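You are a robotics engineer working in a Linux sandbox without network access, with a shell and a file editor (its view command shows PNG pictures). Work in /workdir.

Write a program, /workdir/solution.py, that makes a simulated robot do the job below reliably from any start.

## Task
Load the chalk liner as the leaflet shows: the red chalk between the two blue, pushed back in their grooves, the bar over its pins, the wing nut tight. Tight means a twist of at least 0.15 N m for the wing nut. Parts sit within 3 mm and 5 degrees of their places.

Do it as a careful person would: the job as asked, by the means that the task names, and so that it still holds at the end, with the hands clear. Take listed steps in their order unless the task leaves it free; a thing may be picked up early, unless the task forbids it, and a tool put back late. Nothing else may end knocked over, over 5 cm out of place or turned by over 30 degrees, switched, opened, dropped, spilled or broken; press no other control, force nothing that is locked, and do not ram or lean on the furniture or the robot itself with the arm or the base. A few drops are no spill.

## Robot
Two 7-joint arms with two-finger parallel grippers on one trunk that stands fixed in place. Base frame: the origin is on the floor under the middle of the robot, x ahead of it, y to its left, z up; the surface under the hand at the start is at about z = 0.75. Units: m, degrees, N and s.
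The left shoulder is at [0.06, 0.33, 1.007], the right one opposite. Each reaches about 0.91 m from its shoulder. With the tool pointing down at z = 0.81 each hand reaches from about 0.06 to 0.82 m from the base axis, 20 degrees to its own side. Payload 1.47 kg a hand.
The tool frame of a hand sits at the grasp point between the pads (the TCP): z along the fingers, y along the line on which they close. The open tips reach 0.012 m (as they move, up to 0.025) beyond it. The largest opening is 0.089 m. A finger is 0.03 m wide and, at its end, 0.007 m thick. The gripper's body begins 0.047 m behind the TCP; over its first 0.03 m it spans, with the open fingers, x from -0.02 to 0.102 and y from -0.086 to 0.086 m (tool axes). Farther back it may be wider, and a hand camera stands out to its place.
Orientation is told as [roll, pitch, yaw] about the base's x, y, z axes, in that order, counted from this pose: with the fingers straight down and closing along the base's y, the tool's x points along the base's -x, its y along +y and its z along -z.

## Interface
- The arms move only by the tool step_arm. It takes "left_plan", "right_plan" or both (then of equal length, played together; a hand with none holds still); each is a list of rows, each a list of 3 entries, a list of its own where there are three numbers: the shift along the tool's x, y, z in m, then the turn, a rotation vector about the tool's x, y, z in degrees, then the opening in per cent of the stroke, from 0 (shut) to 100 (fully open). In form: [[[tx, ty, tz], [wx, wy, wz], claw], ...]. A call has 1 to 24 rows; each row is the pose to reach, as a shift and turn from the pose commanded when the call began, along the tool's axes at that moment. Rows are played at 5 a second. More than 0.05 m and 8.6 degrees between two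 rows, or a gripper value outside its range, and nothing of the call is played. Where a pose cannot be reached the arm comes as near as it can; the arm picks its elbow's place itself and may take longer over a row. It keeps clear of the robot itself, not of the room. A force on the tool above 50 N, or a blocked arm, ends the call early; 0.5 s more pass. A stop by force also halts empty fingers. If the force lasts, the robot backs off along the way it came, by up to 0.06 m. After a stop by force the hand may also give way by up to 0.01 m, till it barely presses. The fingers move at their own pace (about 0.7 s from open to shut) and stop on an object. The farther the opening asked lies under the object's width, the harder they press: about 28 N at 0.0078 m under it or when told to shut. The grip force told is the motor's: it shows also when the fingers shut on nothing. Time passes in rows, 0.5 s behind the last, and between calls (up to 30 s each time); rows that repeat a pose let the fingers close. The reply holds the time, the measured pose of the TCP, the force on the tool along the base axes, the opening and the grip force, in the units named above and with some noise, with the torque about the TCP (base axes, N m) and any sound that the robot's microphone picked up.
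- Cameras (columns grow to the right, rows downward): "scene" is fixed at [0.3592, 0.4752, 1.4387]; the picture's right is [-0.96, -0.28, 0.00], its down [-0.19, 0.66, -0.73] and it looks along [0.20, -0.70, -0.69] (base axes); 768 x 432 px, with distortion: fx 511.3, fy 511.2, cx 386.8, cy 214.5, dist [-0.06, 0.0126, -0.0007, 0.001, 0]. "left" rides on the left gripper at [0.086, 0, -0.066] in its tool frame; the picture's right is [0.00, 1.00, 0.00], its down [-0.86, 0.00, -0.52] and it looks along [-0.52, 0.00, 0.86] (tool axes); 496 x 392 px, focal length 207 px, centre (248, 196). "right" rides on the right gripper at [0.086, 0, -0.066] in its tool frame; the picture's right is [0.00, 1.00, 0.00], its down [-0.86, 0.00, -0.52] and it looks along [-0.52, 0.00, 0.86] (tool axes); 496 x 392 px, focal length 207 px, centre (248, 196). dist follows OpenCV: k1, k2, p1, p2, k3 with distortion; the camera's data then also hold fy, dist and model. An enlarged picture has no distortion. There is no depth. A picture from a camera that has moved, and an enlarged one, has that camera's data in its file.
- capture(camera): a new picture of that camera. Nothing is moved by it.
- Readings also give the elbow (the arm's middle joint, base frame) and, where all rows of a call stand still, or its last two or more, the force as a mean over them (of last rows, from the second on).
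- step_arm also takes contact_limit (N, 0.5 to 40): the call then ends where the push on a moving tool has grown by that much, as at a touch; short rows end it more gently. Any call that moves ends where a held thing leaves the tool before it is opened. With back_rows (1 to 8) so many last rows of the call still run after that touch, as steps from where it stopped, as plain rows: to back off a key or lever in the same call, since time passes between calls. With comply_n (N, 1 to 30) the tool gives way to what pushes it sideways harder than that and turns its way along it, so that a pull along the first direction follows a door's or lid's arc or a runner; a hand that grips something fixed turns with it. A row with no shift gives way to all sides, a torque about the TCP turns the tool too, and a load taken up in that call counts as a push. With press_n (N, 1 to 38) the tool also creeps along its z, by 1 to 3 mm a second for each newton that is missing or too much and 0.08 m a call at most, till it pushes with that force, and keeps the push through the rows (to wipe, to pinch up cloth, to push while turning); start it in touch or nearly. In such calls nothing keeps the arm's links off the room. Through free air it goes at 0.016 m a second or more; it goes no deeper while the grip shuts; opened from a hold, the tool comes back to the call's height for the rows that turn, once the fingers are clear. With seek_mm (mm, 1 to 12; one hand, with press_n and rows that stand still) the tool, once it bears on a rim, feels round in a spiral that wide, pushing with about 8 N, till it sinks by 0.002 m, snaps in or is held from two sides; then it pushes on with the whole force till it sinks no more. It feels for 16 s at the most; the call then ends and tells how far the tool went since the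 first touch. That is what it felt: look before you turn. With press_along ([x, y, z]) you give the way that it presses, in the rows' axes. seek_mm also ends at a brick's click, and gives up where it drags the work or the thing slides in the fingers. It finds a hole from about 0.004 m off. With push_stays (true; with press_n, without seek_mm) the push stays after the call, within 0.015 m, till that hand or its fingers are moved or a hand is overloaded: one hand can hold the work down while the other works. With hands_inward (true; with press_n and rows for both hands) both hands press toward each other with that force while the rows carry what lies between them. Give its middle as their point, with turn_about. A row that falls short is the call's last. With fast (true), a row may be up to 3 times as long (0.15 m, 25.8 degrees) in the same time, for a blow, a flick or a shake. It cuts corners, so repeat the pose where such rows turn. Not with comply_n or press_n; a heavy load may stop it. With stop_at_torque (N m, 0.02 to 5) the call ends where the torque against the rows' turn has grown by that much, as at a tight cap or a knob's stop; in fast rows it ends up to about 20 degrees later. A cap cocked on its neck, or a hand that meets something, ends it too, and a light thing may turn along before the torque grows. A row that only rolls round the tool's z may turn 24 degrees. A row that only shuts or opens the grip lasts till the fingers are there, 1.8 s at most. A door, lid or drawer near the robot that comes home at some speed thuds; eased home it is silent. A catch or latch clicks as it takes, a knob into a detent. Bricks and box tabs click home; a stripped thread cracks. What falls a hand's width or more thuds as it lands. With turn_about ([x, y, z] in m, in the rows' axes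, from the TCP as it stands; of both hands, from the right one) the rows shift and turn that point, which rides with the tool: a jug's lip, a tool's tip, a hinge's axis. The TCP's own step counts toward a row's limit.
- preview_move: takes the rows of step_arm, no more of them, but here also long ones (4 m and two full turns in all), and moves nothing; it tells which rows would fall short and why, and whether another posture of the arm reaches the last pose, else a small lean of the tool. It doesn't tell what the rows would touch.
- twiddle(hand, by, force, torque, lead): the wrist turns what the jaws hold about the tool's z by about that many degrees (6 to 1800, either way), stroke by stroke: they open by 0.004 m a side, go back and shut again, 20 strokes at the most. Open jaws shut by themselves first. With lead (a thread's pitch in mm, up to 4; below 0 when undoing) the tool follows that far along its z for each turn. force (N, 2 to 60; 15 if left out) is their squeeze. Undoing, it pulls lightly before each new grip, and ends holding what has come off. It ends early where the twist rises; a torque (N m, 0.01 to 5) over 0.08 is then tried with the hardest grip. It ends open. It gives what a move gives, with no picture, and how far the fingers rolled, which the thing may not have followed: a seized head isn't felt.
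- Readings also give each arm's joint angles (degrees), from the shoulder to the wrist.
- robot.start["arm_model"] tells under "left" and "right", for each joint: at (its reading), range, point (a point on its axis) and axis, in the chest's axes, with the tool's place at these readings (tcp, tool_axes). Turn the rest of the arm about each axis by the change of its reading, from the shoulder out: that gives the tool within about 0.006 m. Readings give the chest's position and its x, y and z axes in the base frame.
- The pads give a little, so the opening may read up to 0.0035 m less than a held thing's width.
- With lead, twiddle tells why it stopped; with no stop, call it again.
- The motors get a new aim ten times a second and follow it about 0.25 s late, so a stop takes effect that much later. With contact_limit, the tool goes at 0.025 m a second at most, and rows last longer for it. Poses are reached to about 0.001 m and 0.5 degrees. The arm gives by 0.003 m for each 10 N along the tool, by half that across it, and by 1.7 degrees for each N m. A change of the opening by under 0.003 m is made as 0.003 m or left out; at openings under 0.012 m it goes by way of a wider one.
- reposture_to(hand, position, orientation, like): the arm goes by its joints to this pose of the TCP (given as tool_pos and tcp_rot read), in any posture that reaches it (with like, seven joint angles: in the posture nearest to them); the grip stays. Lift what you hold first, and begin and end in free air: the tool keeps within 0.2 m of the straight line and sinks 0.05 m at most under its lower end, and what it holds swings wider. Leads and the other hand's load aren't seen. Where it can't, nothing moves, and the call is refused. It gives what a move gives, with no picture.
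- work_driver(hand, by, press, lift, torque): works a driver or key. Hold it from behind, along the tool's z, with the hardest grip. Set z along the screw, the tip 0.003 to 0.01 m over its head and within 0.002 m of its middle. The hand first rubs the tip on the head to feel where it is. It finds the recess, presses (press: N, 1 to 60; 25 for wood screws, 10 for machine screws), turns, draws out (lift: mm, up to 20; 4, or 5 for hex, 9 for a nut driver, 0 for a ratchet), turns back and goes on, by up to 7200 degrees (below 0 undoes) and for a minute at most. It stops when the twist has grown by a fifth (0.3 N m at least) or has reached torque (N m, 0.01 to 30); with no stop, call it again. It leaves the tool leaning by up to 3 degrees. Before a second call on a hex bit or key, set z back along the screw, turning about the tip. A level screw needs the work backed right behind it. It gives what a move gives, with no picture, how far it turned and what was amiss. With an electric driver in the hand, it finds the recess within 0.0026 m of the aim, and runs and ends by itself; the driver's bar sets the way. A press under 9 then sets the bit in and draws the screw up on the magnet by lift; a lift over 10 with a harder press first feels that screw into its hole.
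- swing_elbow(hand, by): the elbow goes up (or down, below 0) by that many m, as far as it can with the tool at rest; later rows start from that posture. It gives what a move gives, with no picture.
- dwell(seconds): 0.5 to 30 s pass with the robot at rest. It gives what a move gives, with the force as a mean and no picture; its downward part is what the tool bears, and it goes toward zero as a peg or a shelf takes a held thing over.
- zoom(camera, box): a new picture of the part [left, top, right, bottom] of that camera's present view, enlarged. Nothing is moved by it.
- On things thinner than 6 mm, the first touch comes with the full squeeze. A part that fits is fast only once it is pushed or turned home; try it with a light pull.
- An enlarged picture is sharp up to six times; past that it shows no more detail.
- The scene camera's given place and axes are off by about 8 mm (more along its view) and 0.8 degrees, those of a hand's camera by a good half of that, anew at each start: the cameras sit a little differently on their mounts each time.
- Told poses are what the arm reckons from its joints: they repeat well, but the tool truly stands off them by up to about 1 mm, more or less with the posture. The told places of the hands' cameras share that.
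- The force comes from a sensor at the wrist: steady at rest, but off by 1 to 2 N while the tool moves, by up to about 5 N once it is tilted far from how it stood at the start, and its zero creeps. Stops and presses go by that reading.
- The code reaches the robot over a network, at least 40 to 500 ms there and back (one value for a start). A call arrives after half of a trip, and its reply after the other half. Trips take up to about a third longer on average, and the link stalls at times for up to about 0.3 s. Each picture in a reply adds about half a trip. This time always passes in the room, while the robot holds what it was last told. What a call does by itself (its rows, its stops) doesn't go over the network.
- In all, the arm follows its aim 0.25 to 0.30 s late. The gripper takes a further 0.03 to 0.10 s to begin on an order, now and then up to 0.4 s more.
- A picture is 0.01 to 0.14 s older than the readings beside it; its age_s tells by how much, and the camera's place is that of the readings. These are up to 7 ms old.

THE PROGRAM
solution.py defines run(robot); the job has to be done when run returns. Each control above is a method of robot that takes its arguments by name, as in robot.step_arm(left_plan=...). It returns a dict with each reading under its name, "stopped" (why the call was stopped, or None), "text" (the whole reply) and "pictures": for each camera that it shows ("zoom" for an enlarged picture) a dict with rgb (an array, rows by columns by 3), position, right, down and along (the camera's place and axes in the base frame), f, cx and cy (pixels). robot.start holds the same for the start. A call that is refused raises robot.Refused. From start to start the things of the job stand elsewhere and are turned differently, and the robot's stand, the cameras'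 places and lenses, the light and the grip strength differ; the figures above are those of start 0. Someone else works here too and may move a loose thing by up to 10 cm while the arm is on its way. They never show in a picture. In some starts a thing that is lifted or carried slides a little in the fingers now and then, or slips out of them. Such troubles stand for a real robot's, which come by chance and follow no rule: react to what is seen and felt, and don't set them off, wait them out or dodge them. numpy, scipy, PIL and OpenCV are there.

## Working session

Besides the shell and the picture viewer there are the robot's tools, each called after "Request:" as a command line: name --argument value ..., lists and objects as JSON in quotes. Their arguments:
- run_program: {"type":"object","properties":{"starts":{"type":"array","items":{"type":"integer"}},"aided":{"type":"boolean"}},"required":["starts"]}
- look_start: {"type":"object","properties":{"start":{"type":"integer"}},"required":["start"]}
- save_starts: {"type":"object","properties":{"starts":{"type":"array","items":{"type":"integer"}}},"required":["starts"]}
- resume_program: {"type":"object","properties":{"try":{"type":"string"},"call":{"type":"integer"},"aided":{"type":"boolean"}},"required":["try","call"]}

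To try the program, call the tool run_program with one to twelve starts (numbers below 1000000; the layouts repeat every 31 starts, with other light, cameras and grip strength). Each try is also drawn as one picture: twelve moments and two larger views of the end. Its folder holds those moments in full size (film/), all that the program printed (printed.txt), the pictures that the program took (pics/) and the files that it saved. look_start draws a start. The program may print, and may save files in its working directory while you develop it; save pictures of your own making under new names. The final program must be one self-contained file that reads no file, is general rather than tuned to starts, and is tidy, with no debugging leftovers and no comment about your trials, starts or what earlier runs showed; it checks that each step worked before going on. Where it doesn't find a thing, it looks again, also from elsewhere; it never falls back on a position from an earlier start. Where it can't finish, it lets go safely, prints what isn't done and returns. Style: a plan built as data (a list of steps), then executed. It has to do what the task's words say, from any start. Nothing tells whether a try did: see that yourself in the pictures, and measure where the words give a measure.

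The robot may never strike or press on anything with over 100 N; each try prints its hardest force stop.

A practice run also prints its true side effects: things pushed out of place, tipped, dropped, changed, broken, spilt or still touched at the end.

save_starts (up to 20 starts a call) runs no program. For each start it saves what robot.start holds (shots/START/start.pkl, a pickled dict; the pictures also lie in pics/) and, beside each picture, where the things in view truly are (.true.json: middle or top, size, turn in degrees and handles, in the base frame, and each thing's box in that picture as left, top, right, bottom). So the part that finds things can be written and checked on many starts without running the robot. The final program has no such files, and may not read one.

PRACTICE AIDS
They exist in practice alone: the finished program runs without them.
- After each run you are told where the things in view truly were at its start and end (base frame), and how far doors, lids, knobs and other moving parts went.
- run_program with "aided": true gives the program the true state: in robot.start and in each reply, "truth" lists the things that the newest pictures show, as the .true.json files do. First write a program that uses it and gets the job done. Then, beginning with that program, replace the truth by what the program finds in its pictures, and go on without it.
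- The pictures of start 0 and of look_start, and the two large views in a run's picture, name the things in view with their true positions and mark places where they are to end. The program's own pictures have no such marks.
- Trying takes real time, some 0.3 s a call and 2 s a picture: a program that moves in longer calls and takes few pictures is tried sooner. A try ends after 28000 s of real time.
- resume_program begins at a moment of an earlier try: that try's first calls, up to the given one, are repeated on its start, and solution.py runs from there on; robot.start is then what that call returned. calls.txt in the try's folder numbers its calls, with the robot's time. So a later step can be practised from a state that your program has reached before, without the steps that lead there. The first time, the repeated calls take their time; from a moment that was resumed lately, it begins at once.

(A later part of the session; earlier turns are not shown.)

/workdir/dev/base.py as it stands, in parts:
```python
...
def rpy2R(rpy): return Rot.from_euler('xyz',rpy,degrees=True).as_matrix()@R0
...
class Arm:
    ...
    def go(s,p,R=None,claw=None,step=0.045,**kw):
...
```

View /workdir/runs/003_start0/film.png

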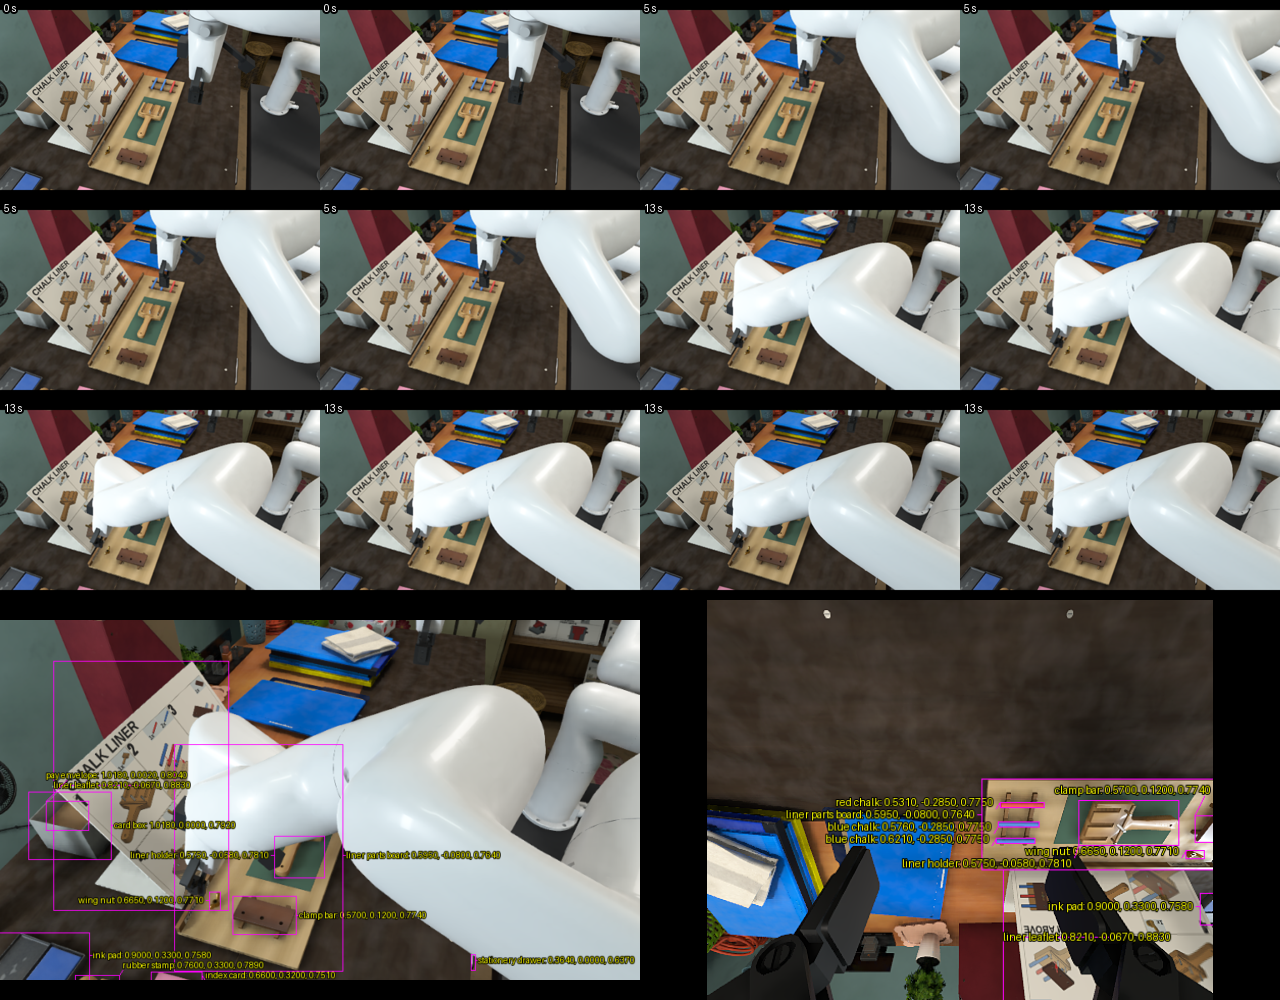

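```bash
cd /workdir; python3 -c "
import cv2,numpy as np
d='runs/003_start0/pics/'
for n in ['001_zoom','012_zoom','016_zoom','004_left']: print(cv2.imread(d+n+'.png').shape, open(d+n+'.json').read())
a=[cv2.resize(cv2.imread(d+n+'.png'),None,fx=1.6,fy=1.6,interpolation=cv2.INTER_CUBIC) for n in ['004_left','007_left','009_left','015_left']]
cv2.imwrite('pics/a.png',np.vstack([np.hstack(a[:2]),np.hstack(a[2:])]))
"
```

```text
(435, 768, 3) {"position": [0.3592, 0.4752, 1.4387], "right": [-0.9605, -0.2784, 0.0], "down": [-0.1909, 0.6587, -0.7278], "along": [0.2026, -0.699, -0.6858], "f": 696.5, "cx": 555.9, "cy": 244.8, "age_s": 0.098}
(392, 496, 3) {"position": [0.5385, -0.0794, 0.9639], "right": [-0.0022, 1.0, 0.0018], "down": [0.8964, 0.0012, 0.4432], "along": [0.4432, 0.0026, -0.8965], "f": 405.2, "cx": 248.0, "cy": 196.0, "age_s": 0.098}
(392, 496, 3) {"position": [0.5496, 0.1197, 0.9293], "right": [0.0002, 1.0, -0.0003], "down": [0.6912, 0.0001, 0.7227], "along": [0.7227, -0.0003, -0.6912], "f": 405.2, "cx": 248.0, "cy": 196.0, "age_s": 0.093}
(392, 496, 3) {"position": [0.4453, -0.0494, 1.0324], "right": [0.0026, 1.0, -0.0012], "down": [0.625, -0.0006, 0.7806], "along": [0.7806, -0.0027, -0.625], "f": 206.8, "cx": 248.0, "cy": 196.0, "age_s": 0.092}
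```

View /workdir/pics/a.png

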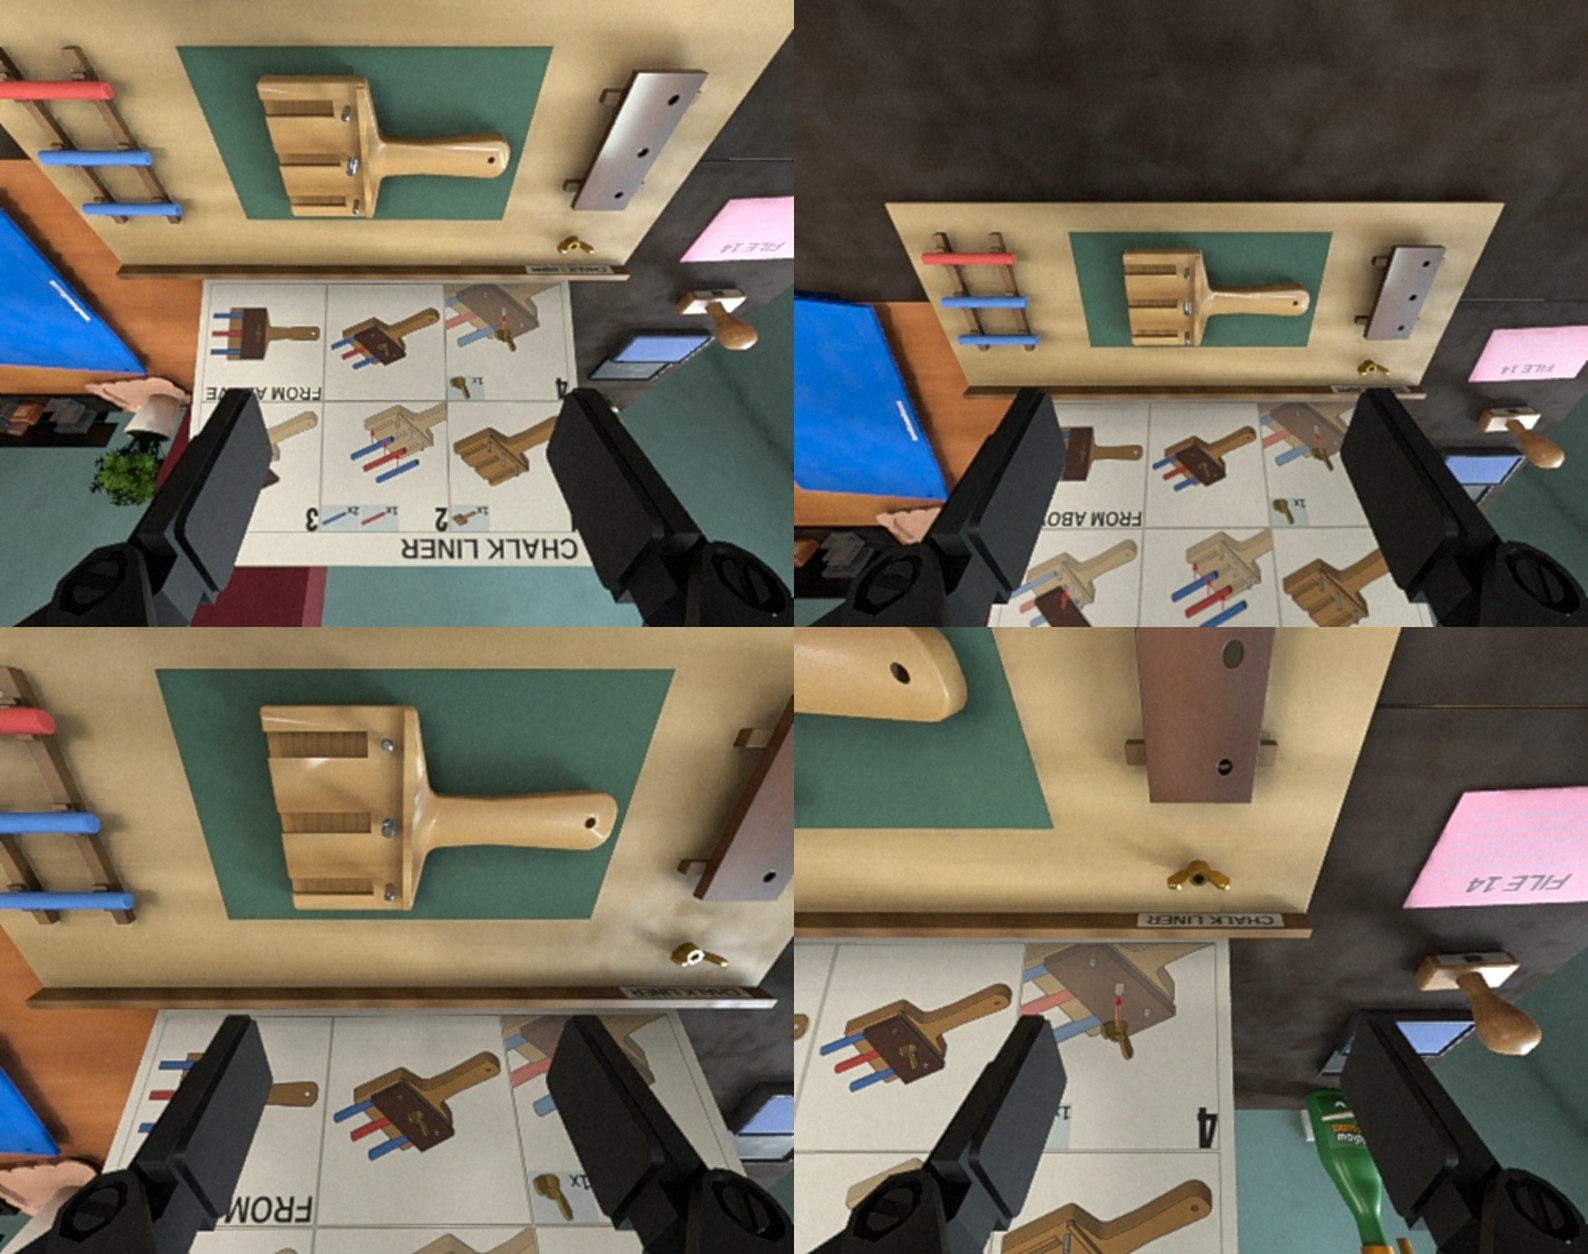

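View /workdir/runs/003_start0/pics/001_zoom.png

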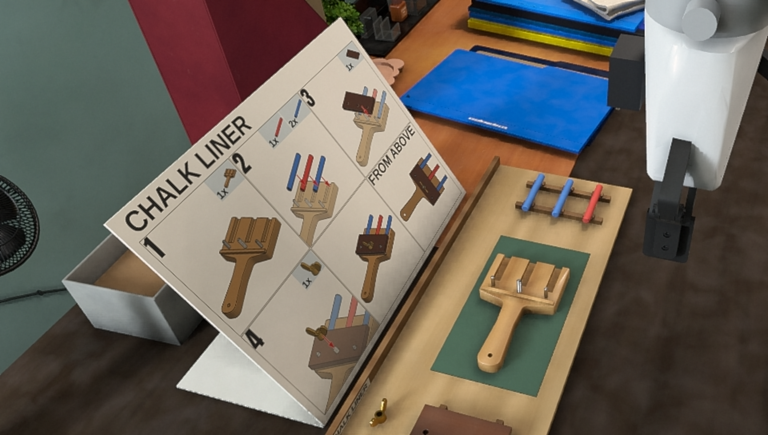

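View /workdir/runs/003_start0/pics/012_zoom.png

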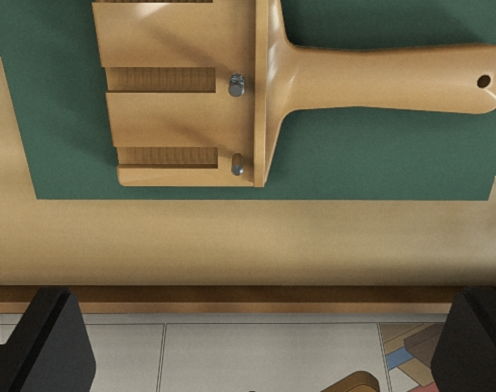

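```bash
cd /workdir; python3 -c "
import cv2,numpy as np,json
ims=[]
for s in range(1,31):
    im=cv2.imread(f'shots/{s}/pics/000_scene.png')
    T=json.load(open(f'shots/{s}/pics/000_scene.true.json'))['things']
    b=np.array([t['box'] for t in T if any(k in t['name'] for k in ('chalk','clamp','wing'))])
    c=((b[:,:2].min(0)+b[:,2:].max(0))/2).astype(int)
    im=cv2.copyMakeBorder(im,200,200,200,200,0)
    x=im[c[1]+200-130:c[1]+200+130,c[0]+200-130:c[0]+200+130].copy()
    cv2.putText(x,str(s),(3,18),0,0.6,(0,255,255),2)
    ims.append(x)
cv2.imwrite('pics/a.png',np.vstack([np.hstack(ims[i*6:i*6+6]) for i in range(5)]))
"
```

```text
Traceback (most recent call last):
  File "<string>", line 7, in <module>
    b=np.array([t['box'] for t in T if any(k in t['name'] for k in ('chalk','clamp','wing'))])
                ~^^^^^^^
KeyError: 'box'
```

View /workdir/pics/a.png

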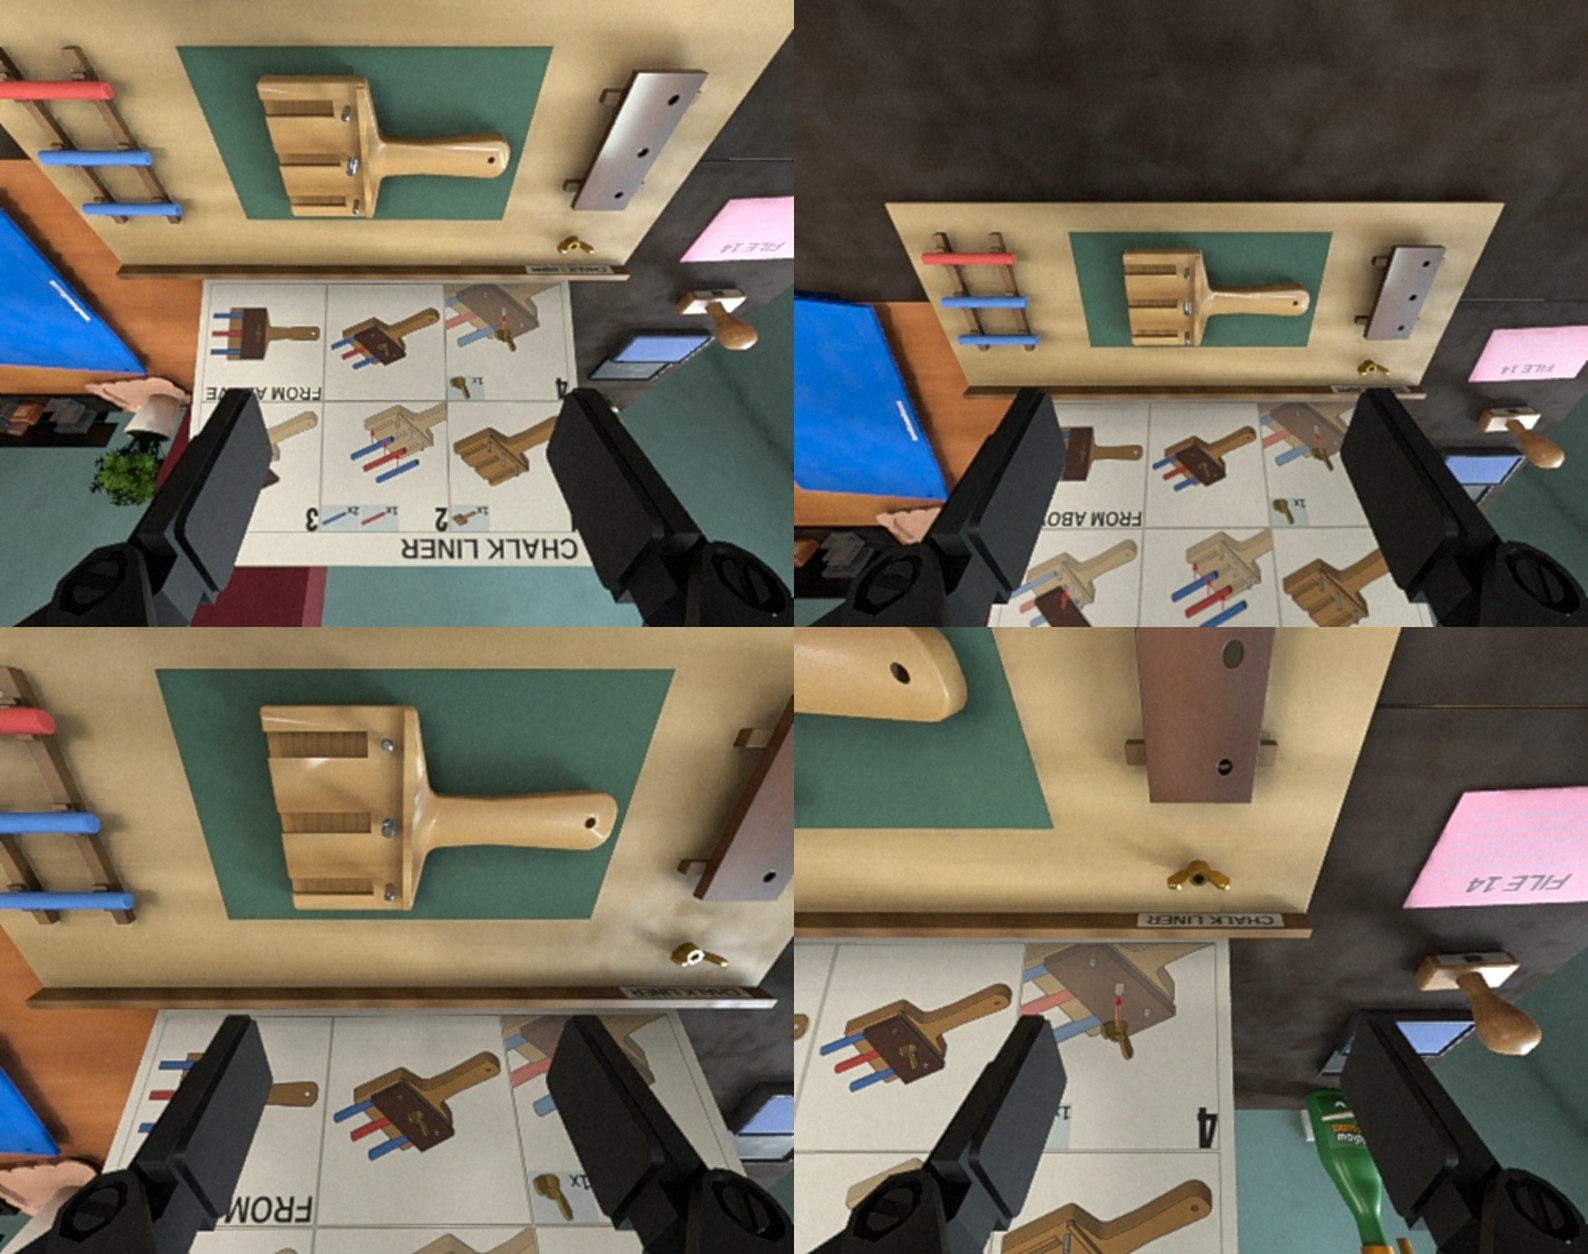

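```bash
cd /workdir; python3 -c "
import cv2,numpy as np,json
ims=[]
for s in range(1,31):
    im=cv2.imread(f'shots/{s}/pics/000_scene.png')
    T=json.load(open(f'shots/{s}/pics/000_scene.true.json'))['things']
    b=np.array([t['box'] for t in T if 'box' in t and any(k in t['name'] for k in ('chalk','clamp','wing'))]+[[0,0,0,0]]*0)
    c=((b[:,:2].min(0)+b[:,2:].max(0))/2).astype(int) if len(b) else np.array([384,216])
    im=cv2.copyMakeBorder(im,200,200,200,200,0)
    x=im[c[1]+200-120:c[1]+200+120,c[0]+200-120:c[0]+200+120].copy()
    cv2.putText(x,str(s),(3,18),0,0.6,(0,255,255),2)
    ims.append(x)
cv2.imwrite('pics/b.png',np.vstack([np.hstack(ims[i*6:i*6+6]) for i in range(5)]))
print('ok')
"
```

```text
ok
```

View /workdir/pics/b.png

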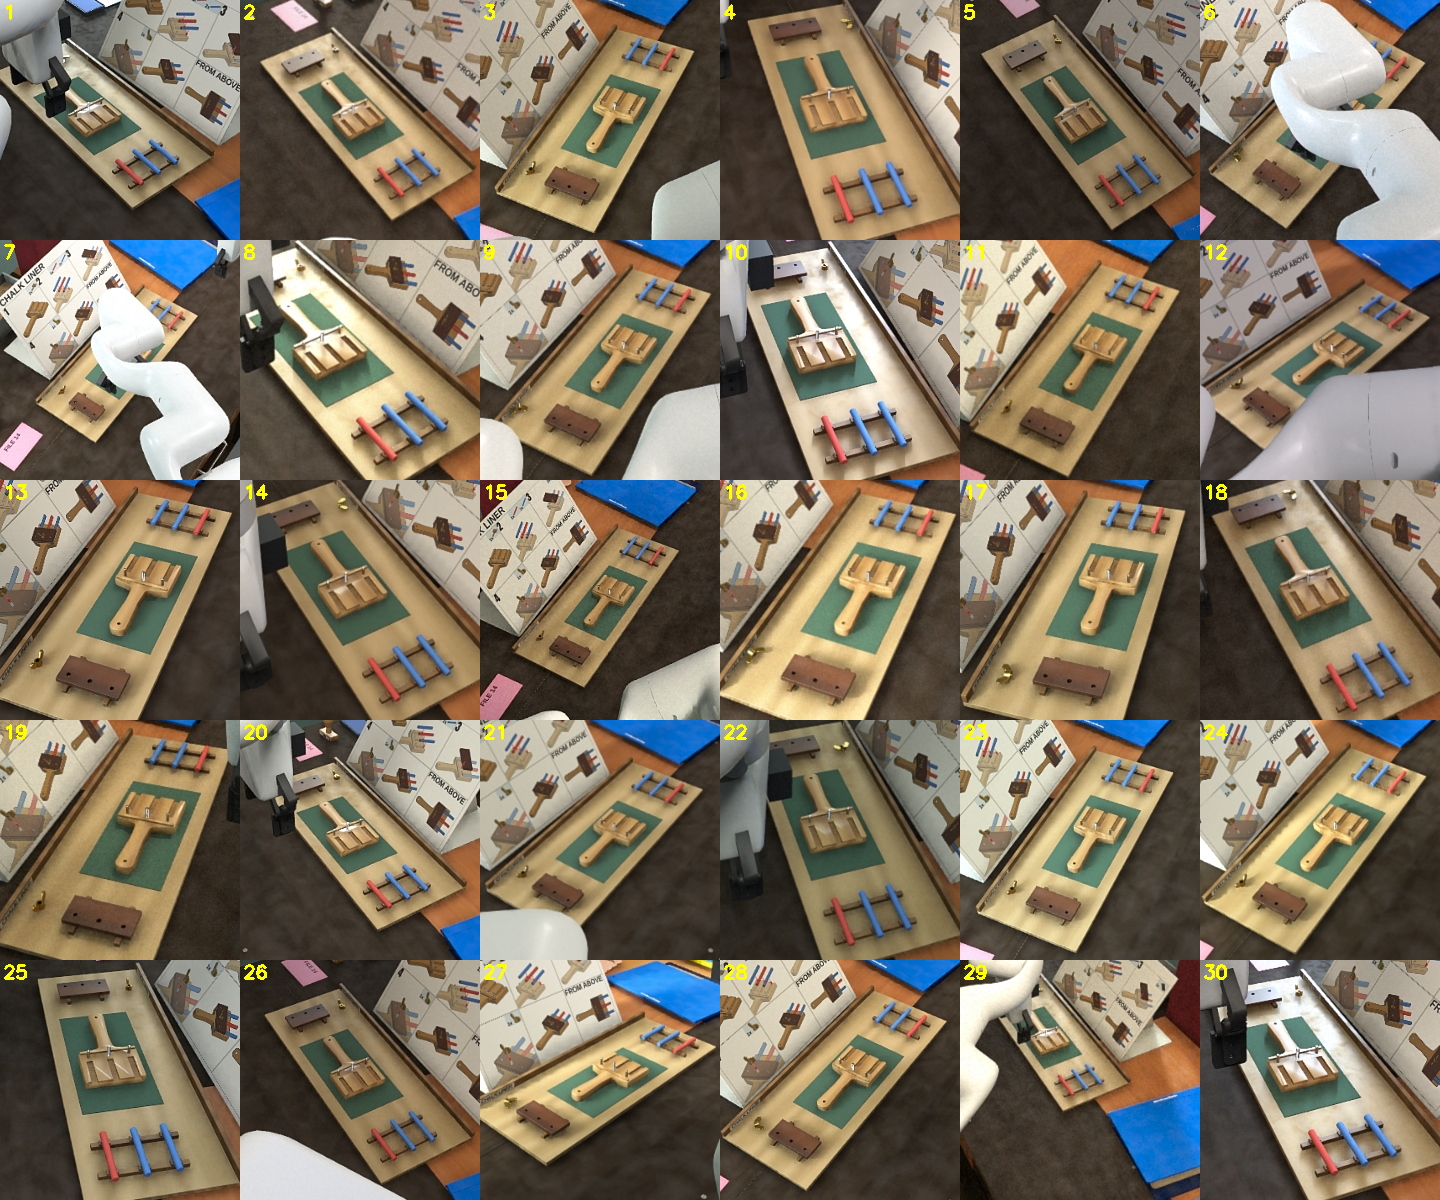

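```bash
cd /workdir; cat >> dev/base.py <<'E'
LOG=[]
def proj(pic,P):
    d=np.atleast_2d(P)-pic['position']; z=d@pic['along']
    return np.c_[pic['cx']+pic['f']*(d@pic['right'])/z, pic['cy']+pic['f']*(d@pic['down'])/z]
def snap(a,tag,pts=(),half=0.03):
    pic=a.r.capture(camera=a.side)['pictures'][a.side]
    rd={k:a.last[a.side+'_'+k] for k in ('tool_pos','tcp_rot','width','joint angles')}
    LOG.append((tag,a.side,rd,pic))
    for i,P in enumerate(pts):
        u=proj(pic,P)[0]; h=max(42,pic['f']*half/((np.array(P)-pic['position'])@pic['along']))
        v=h*392/496
        x=min(max(u[0],h),496-h); y=min(max(u[1],v),392-v)
        z=a.r.zoom(camera=a.side,box=[int(x-h),int(y-v),int(x+h),int(y+v)])['pictures']['zoom']
        LOG.append((tag+'_z%d'%i,a.side,rd,z))
    pickle.dump(LOG,open('log.pkl','wb'))
E
cat dev/base.py > solution.py; cat >> solution.py <<'E'
def run(robot):
    L=Arm(robot,'left'); R=Arm(robot,'right')
    L.go([0.40,0.35,1.05])
    H=[0.575,-0.11,0.78]
    R.go([0.52,-0.08,0.98],rpy2R([0,-35,0]))
    snap(R,'leaf',[[0.84,-0.07,0.92],[0.84,-0.19,0.92],[0.76,0.05,0.81],[0.76,-0.19,0.81],[0.76,-0.07,0.81]],0.08)
    R.go([0.56,-0.08,0.95],rpy2R([0,0,0])); snap(R,'y0hi',[H],0.07)
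    R.go([0.64,-0.11,0.86],rpy2R([0,0,0])); snap(R,'y0',[H,[0.575,-0.09,0.78],[0.575,-0.02,0.78]],0.06)
    R.go([0.52,-0.10,0.80],rpy2R([0,-15,0])); snap(R,'y0lo',[H,[0.54,-0.11,0.78]],0.04)
    R.go([0.53,-0.10,0.88],rpy2R([0,0,0]))
    R.go([0.575,-0.17,0.88],rpy2R([0,0,-90])); snap(R,'y-90',[H],0.06)
    R.go([0.575,-0.29,0.86],rpy2R([0,0,-90])); snap(R,'rack',[[0.575,-0.285,0.775]],0.07)
    R.go([0.54,-0.11,0.88],rpy2R([0,0,-170])); snap(R,'y-170',[H],0.06)
    R.go([0.575,-0.06,0.88],rpy2R([0,0,-270])); snap(R,'y-270',[H],0.06)
    R.go([0.575,-0.17,0.82],rpy2R([0,0,-270])); snap(R,'y-270lo',[H,[0.575,-0.13,0.775]],0.035)
    R.go([0.45,-0.30,0.95],rpy2R([0,0,-180]))
    R.go([0.45,-0.30,0.95],rpy2R([0,0,-90]))
    R.go([0.45,-0.30,0.95],rpy2R([0,0,0]))
    R.go([0.48,-0.285,0.80],rpy2R([0,-10,0])); snap(R,'racklo',[[0.54,-0.285,0.775]],0.06)
    R.go([0.40,-0.40,1.0],rpy2R([0,0,0]))
    L.go([0.63,0.12,0.86],rpy2R([0,0,0])); snap(L,'bar',[[0.57,0.12,0.778],[0.665,0.12,0.77]],0.06)
    L.go([0.63,0.12,0.81],rpy2R([0,-10,0])); snap(L,'nutlo',[[0.665,0.12,0.77]],0.02)
    L.go([0.57,0.12,0.87],rpy2R([0,0,0]))
    L.go([0.60,0.15,0.85],rpy2R([0,0,90])); snap(L,'bar90',[[0.57,0.12,0.778],[0.665,0.12,0.77]],0.06)
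    L.go([0.57,0.15,0.90],rpy2R([0,0,0]))
    for c in (100,50,12,0):
        L.go(L.p,claw=c); L.go(L.p,claw=c); snap(L,'claw%d'%c)
E
```

```text
(no output)
```

Request:
run_program --starts '[0]'

```text
start 0: the program ran to its end; ended at 66 s after 69 calls; force stops 0; side effects: none; picture: runs/004_start0/film.png
truly, at the start (base frame, m): blue chalk middle [0.576, -0.285, 0.775], turned -90.0 degrees; red chalk middle [0.531, -0.285, 0.775], turned -90.0 degrees; blue chalk middle [0.621, -0.285, 0.775], turned -90.0 degrees; clamp bar middle [0.57, 0.12, 0.774], turned 180.0 degrees; wing nut middle [0.665, 0.12, 0.771], turned -90.0 degrees; liner holder middle [0.575, -0.058, 0.781], turned 180.0 degrees; liner parts board middle [0.595, -0.08, 0.764], turned -90.0 degrees
truly, at the end (base frame, m): blue chalk middle [0.576, -0.285, 0.775], turned -90.0 degrees; red chalk middle [0.531, -0.285, 0.775], turned -90.0 degrees; blue chalk middle [0.621, -0.285, 0.775], turned -90.0 degrees; clamp bar middle [0.57, 0.12, 0.774], turned 180.0 degrees; wing nut middle [0.665, 0.12, 0.771], turned -90.0 degrees; index card middle [0.66, 0.32, 0.751], turned -87.0 degrees; liner holder middle [0.575, -0.058, 0.781], turned 180.0 degrees; liner parts board middle [0.595, -0.08, 0.764], turned -90.0 degrees; rubber stamp middle [0.76, 0.33, 0.789], turned -85.0 degrees; liner leaflet middle [0.821, -0.067, 0.883], turned -90.0 degrees; stationery drawer middle [0.364, 0.0, 0.637], slid to 0.0 (shut 0.0, open 0.27); ink pad middle [0.9, 0.33, 0.758], turned -90.0 degrees; manila folder cover middle [0.726, -0.57, 0.759], turned to -0.0 degrees (shut 0.0, open 182.0); white-clipped folder middle [0.745, -0.545, 0.763], turned -98.0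 degrees; white-clipped folder cover middle [0.739, -0.558, 0.766], turned to -0.0 degrees (shut 0.0, open 182.0)
truly, parts that move: stationery drawer slides from 0 (shut) to 270 (open) mm: 0 at the start, 0 to 0 on the way, 0 at the end; white-clipped folder cover turns from 0 (shut) to 182 (open) degrees: -0 at the start, -0 to -0 on the way, -0 at the end; manila folder cover turns from 0 (shut) to 182 (open) degrees: -0 at the start, -0 to -0 on the way, -0 at the end; navy folder cover turns from 0 (shut) to 182 (open) degrees: -0 at the start, -0 to -0 on the way, -0 at the end
0.2] None []
right [ 0.56 -0.08  0.95] [0. 0. 0.] -> [0.5597, -0.0797, 0.9495] [0.0, 0.0, -0.1] None []
right [ 0.64 -0.11  0.86] [0. 0. 0.] -> [0.6395, -0.1105, 0.8597] [0.0, 0.0, -0.1] None []
right [ 0.52 -0.1   0.8 ] [  0. -15.   0.] -> [0.5194, -0.0996, 0.8001] [0.1, -15.0, 0.3] None []
right [ 0.53 -0.1   0.88] [0. 0. 0.] -> [0.5298, -0.1002, 0.8797] [-0.1, -0.2, 0.1] None []
right [ 0.575 -0.17   0.88 ] [  0.   0. -90.] -> [0.5752, -0.1693, 0.8802] [0.1, 0.1, -89.9] None []
right [ 0.575 -0.29   0.86 ] [  0.   0. -90.] -> [0.5753, -0.2902, 0.8597] [0.1, 0.2, -89.9] None []
right [ 0.54 -0.11  0.88] [   0.    0. -170.] -> [0.5399, -0.1093, 0.8799] [0.0, 0.1, -169.9] None []
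right [ 0.575 -0.06   0.88 ] [ 0.  0. 90.] -> [0.5751, -0.0599, 0.8799] [0.2, 0.1, 89.9] None []
right [ 0.575 -0.17   0.82 ] [ 0.  0. 90.] -> [0.5751, -0.1702, 0.8194] [0.2, 0.0, 89.9] None []
right [ 0.45 -0.3   0.95] [   0.    0. -180.] -> [0.4503, -0.2999, 0.9496] [-0.2, 0.0, -180.0] None []
right [ 0.45 -0.3   0.95] [  0.   0. -90.] -> [0.4502, -0.2998, 0.9501] [0.0, 0.2, -89.9] None []
right [ 0.45 -0.3   0.95] [0. 0. 0.] -> [0.45, -0.2988, 0.9492] [-0.4, 0.1, -1.9] None []
right [ 0.48  -0.285  0.8  ] [  0. -10.   0.] -> [0.4808, -0.2858, 0.8] [-0.3, -10.1, -2.0] None []
right [ 0.4 -0.4  1. ] [0. 0. 0.] -> [0.3967, -0.398, 1.0005] [-0.1, -0.1, -1.9] None []
left [0.63 0.12 0.86] [0. 0. 0.] -> [0.6298, 0.1204, 0.8597] [0.0, -0.1, -0.1] None []
left [0.63 0.12 0.81] [  0. -10.   0.] -> [0.6294, 0.1198, 0.8101] [0.1, -9.9, -0.2] None []
left [0.57 0.12 0.87] [0. 0. 0.] -> [0.5699, 0.1208, 0.8698] [-0.1, 0.0, -0.1] None []
left [0.6  0.15 0.85] [ 0.  0. 90.] -> [0.6001, 0.1505, 0.8501] [0.1, 0.1, 90.1] None []
left [0.57 0.15 0.9 ] [0. 0. 0.] -> [0.57, 0.1502, 0.8994] [0.0, -0.1, -0.2] None []
left [0.57 0.15 0.9 ] [0. 0. 0.] -> [0.5702, 0.1501, 0.8994] [0.0, -0.1, -0.1] None []
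left [0.57 0.15 0.9 ] [0. 0. 0.] -> [0.5702, 0.1501, 0.8995] [0.0, -0.1, -0.1] None []
left [0.57 0.15 0.9 ] [0. 0. 0.] -> [0.5702, 0.1501, 0.8995] [0.0, -0.1, -0.1] None []
left [0.57 0.15 0.9 ] [0. 0. 0.] -> [0.5702, 0.1501, 0.8995] [0.0, -0.1, -0.1] None []
left [0.57 0.15 0.9 ] [0. 0. 0.] -> [0.5702, 0.1501, 0.8995] [0.0, -0.1, -0.1] None []
left [0.57 0.15 0.9 ] [0. 0. 0.] -> [0.5702, 0.1501, 0.8995] [0.0, -0.1, -0.1] None []
left [0.57 0.15 0.9 ] [0. 0. 0.] -> [0.5702, 0.1501, 0.8995] [0.0, -0.1, -0.1] None []
left [0.57 0.15 0.9 ] [0. 0. 0.] -> [0.5702, 0.1501, 0.8995] [0.0, -0.1, -0.1] None []
```

```bash
cd /workdir; cat > dev/mont.py <<'E'
import pickle,sys,cv2,numpy as np
def mont(ims,cols,out,scale=1):
    ims=[cv2.resize(i,None,fx=scale,fy=scale,interpolation=cv2.INTER_CUBIC if scale>1 else cv2.INTER_AREA) if scale!=1 else i for i in ims]
    h=max(i.shape[0] for i in ims); w=max(i.shape[1] for i in ims)
    ims=[cv2.copyMakeBorder(i,0,h-i.shape[0],0,w-i.shape[1],0) for i in ims]
    while len(ims)%cols: ims.append(np.zeros_like(ims[0]))
    cv2.imwrite(out,np.vstack([np.hstack(ims[i:i+cols]) for i in range(0,len(ims),cols)]))
if __name__=='__main__':
    L=pickle.load(open(sys.argv[1]+'/log.pkl','rb')); D={t:p for t,s,r,p in L}
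    if len(sys.argv)==2: print([(t,round(p['f'])) for t,p in D.items()]); sys.exit()
    ims=[]
    for t in sys.argv[4:]:
        rot=t.endswith('!'); t=t.rstrip('!')
        im=np.ascontiguousarray(D[t]['rgb'][::-1,::-1,::-1] if rot else D[t]['rgb'][:,:,::-1]); cv2.putText(im,t,(3,15),0,0.5,(0,255,255),1); ims.append(im)
    mont(ims,int(sys.argv[2]),'pics/a.png',float(sys.argv[3]))
E
python3 dev/mont.py runs/004_start0; python3 dev/mont.py runs/004_start0 3 1 'leaf_z0!' 'leaf_z1!' 'leaf_z2!' 'leaf_z3!' 'leaf_z4!' 'leaf!'; cp pics/a.png pics/b.png;  python3 dev/mont.py runs/004_start0 3 1 y0_z0 y0_z2 y0lo_z0 y0lo_z1 y-90_z0 y-170_z0 y-270_z0 y-270lo_z0 y-270lo_z1
```

```text
[('leaf', 207), ('leaf_z0', 1210), ('leaf_z1', 1210), ('leaf_z2', 1206), ('leaf_z3', 1192), ('leaf_z4', 1192), ('y0hi', 207), ('y0hi_z0', 900), ('y0', 207), ('y0_z0', 563), ('y0_z1', 563), ('y0_z2', 564), ('y0lo', 207), ('y0lo_z0', 965), ('y0lo_z1', 802), ('y-90', 207), ('y-90_z0', 648), ('rack', 207), ('rack_z0', 607), ('y-170', 207), ('y-170_z0', 698), ('y-270', 207), ('y-270_z0', 664), ('y-270lo', 207), ('y-270lo_z0', 1179), ('y-270lo_z1', 1126), ('racklo', 207), ('racklo_z0', 659), ('bar', 207), ('bar_z0', 579), ('bar_z1', 810), ('nutlo', 207), ('nutlo_z0', 1210), ('bar90', 207), ('bar90_z0', 609), ('bar90_z1', 637), ('claw100', 207), ('claw50', 207), ('claw12', 207), ('claw0', 207)]
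```

View /workdir/pics/b.png

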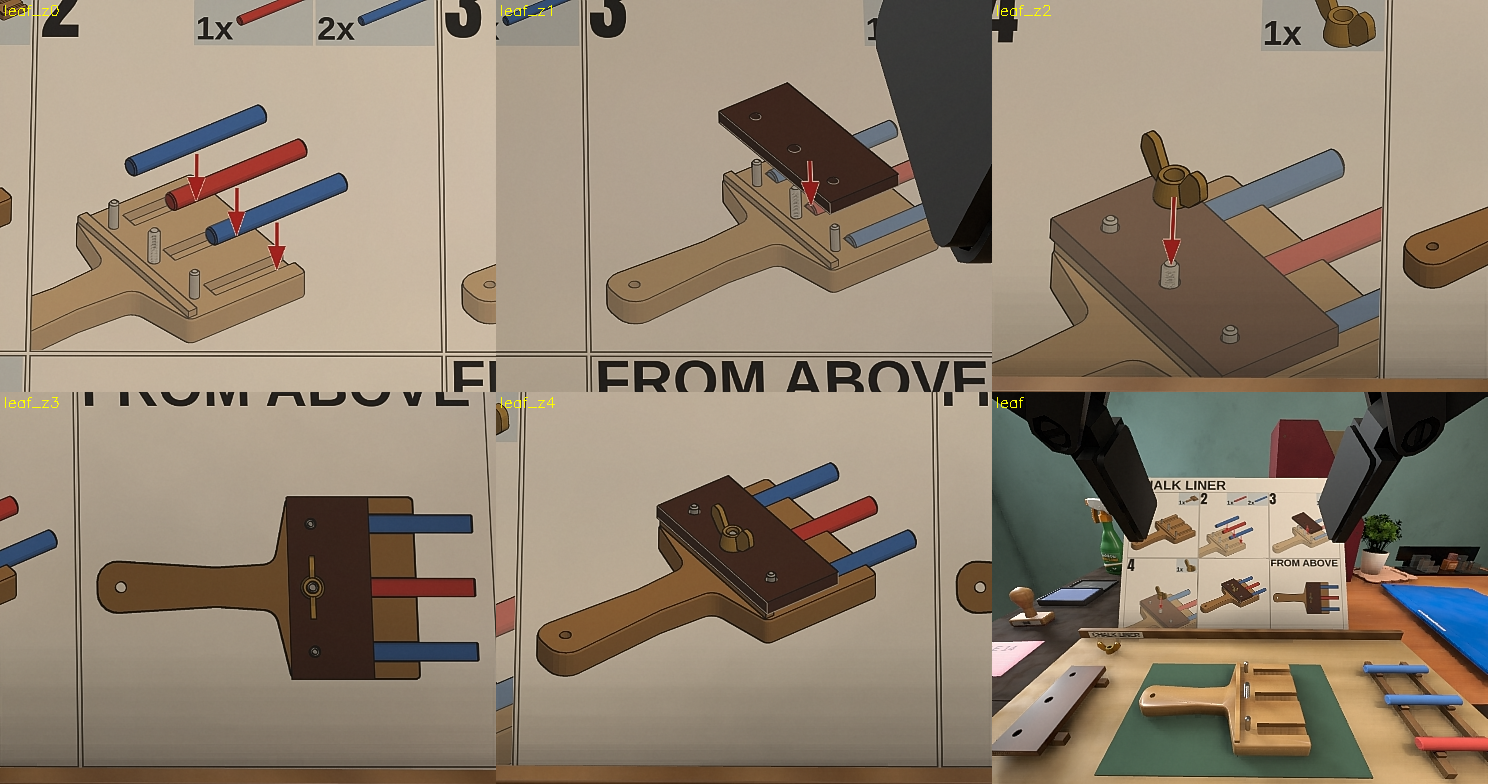

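View /workdir/pics/a.png

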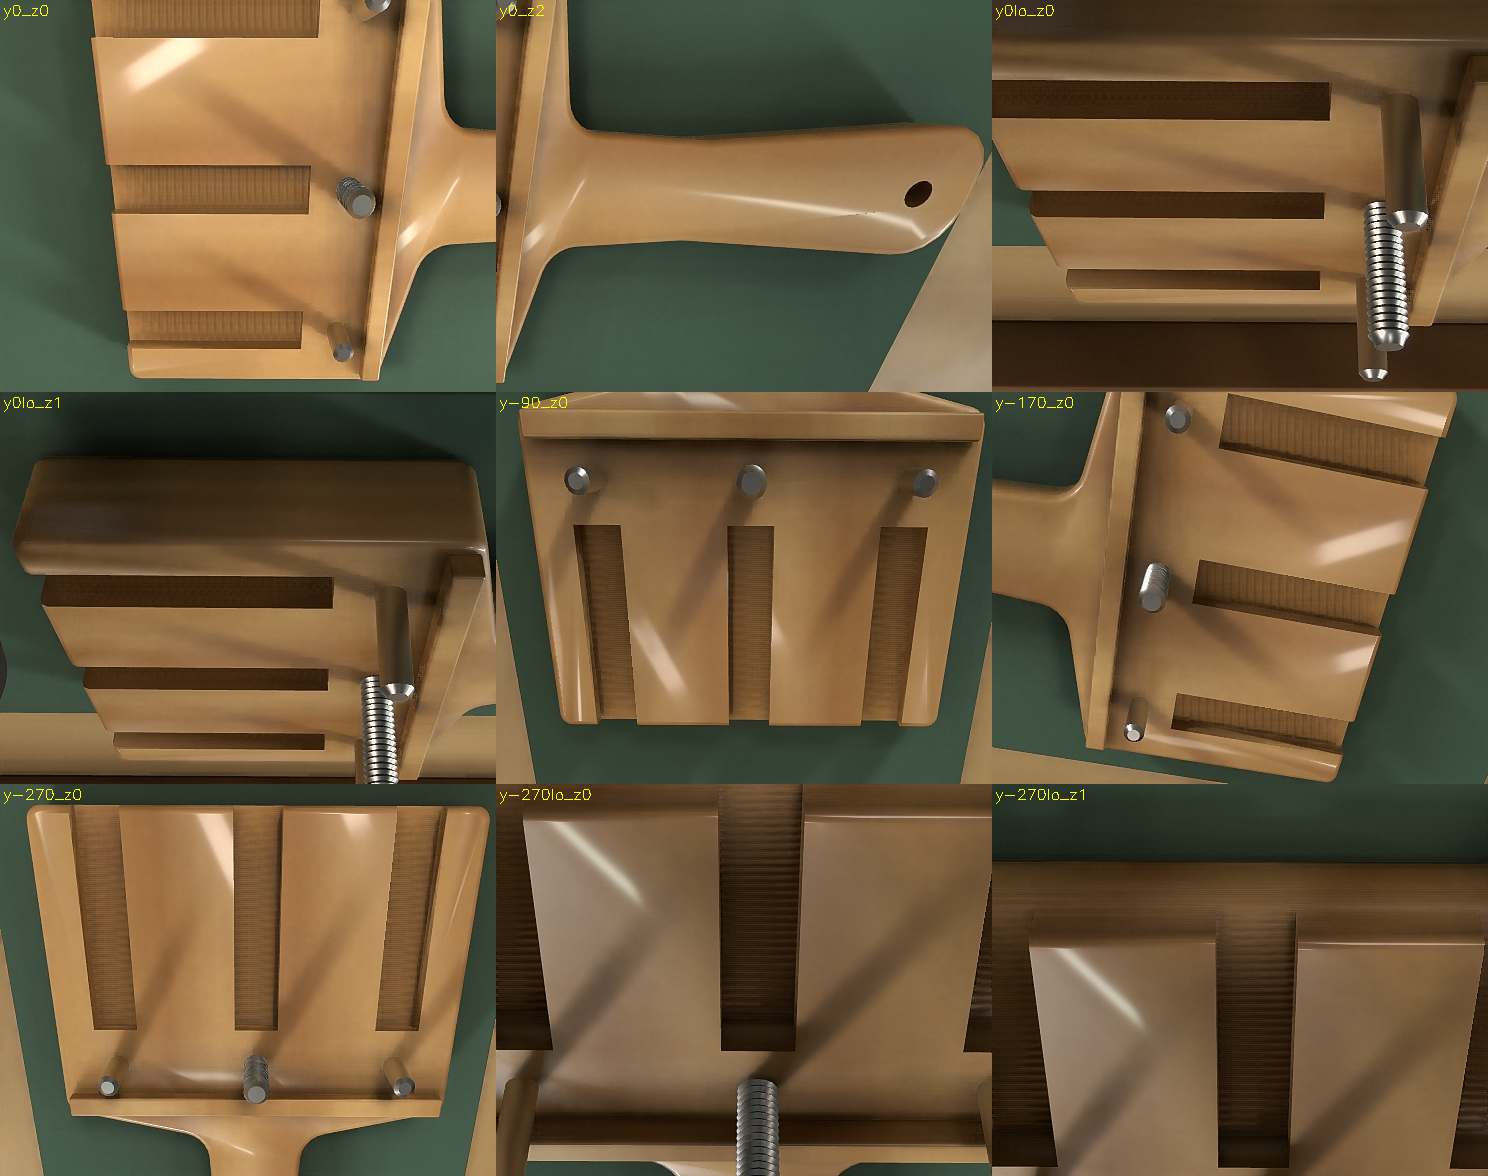

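```bash
cd /workdir; python3 dev/mont.py runs/004_start0 4 0.8 rack_z0 racklo_z0 bar_z0 bar90_z0 nutlo_z0 bar90_z1 y0hi y-270  claw100 claw50 claw12 claw0
```

```text
(no output)
```

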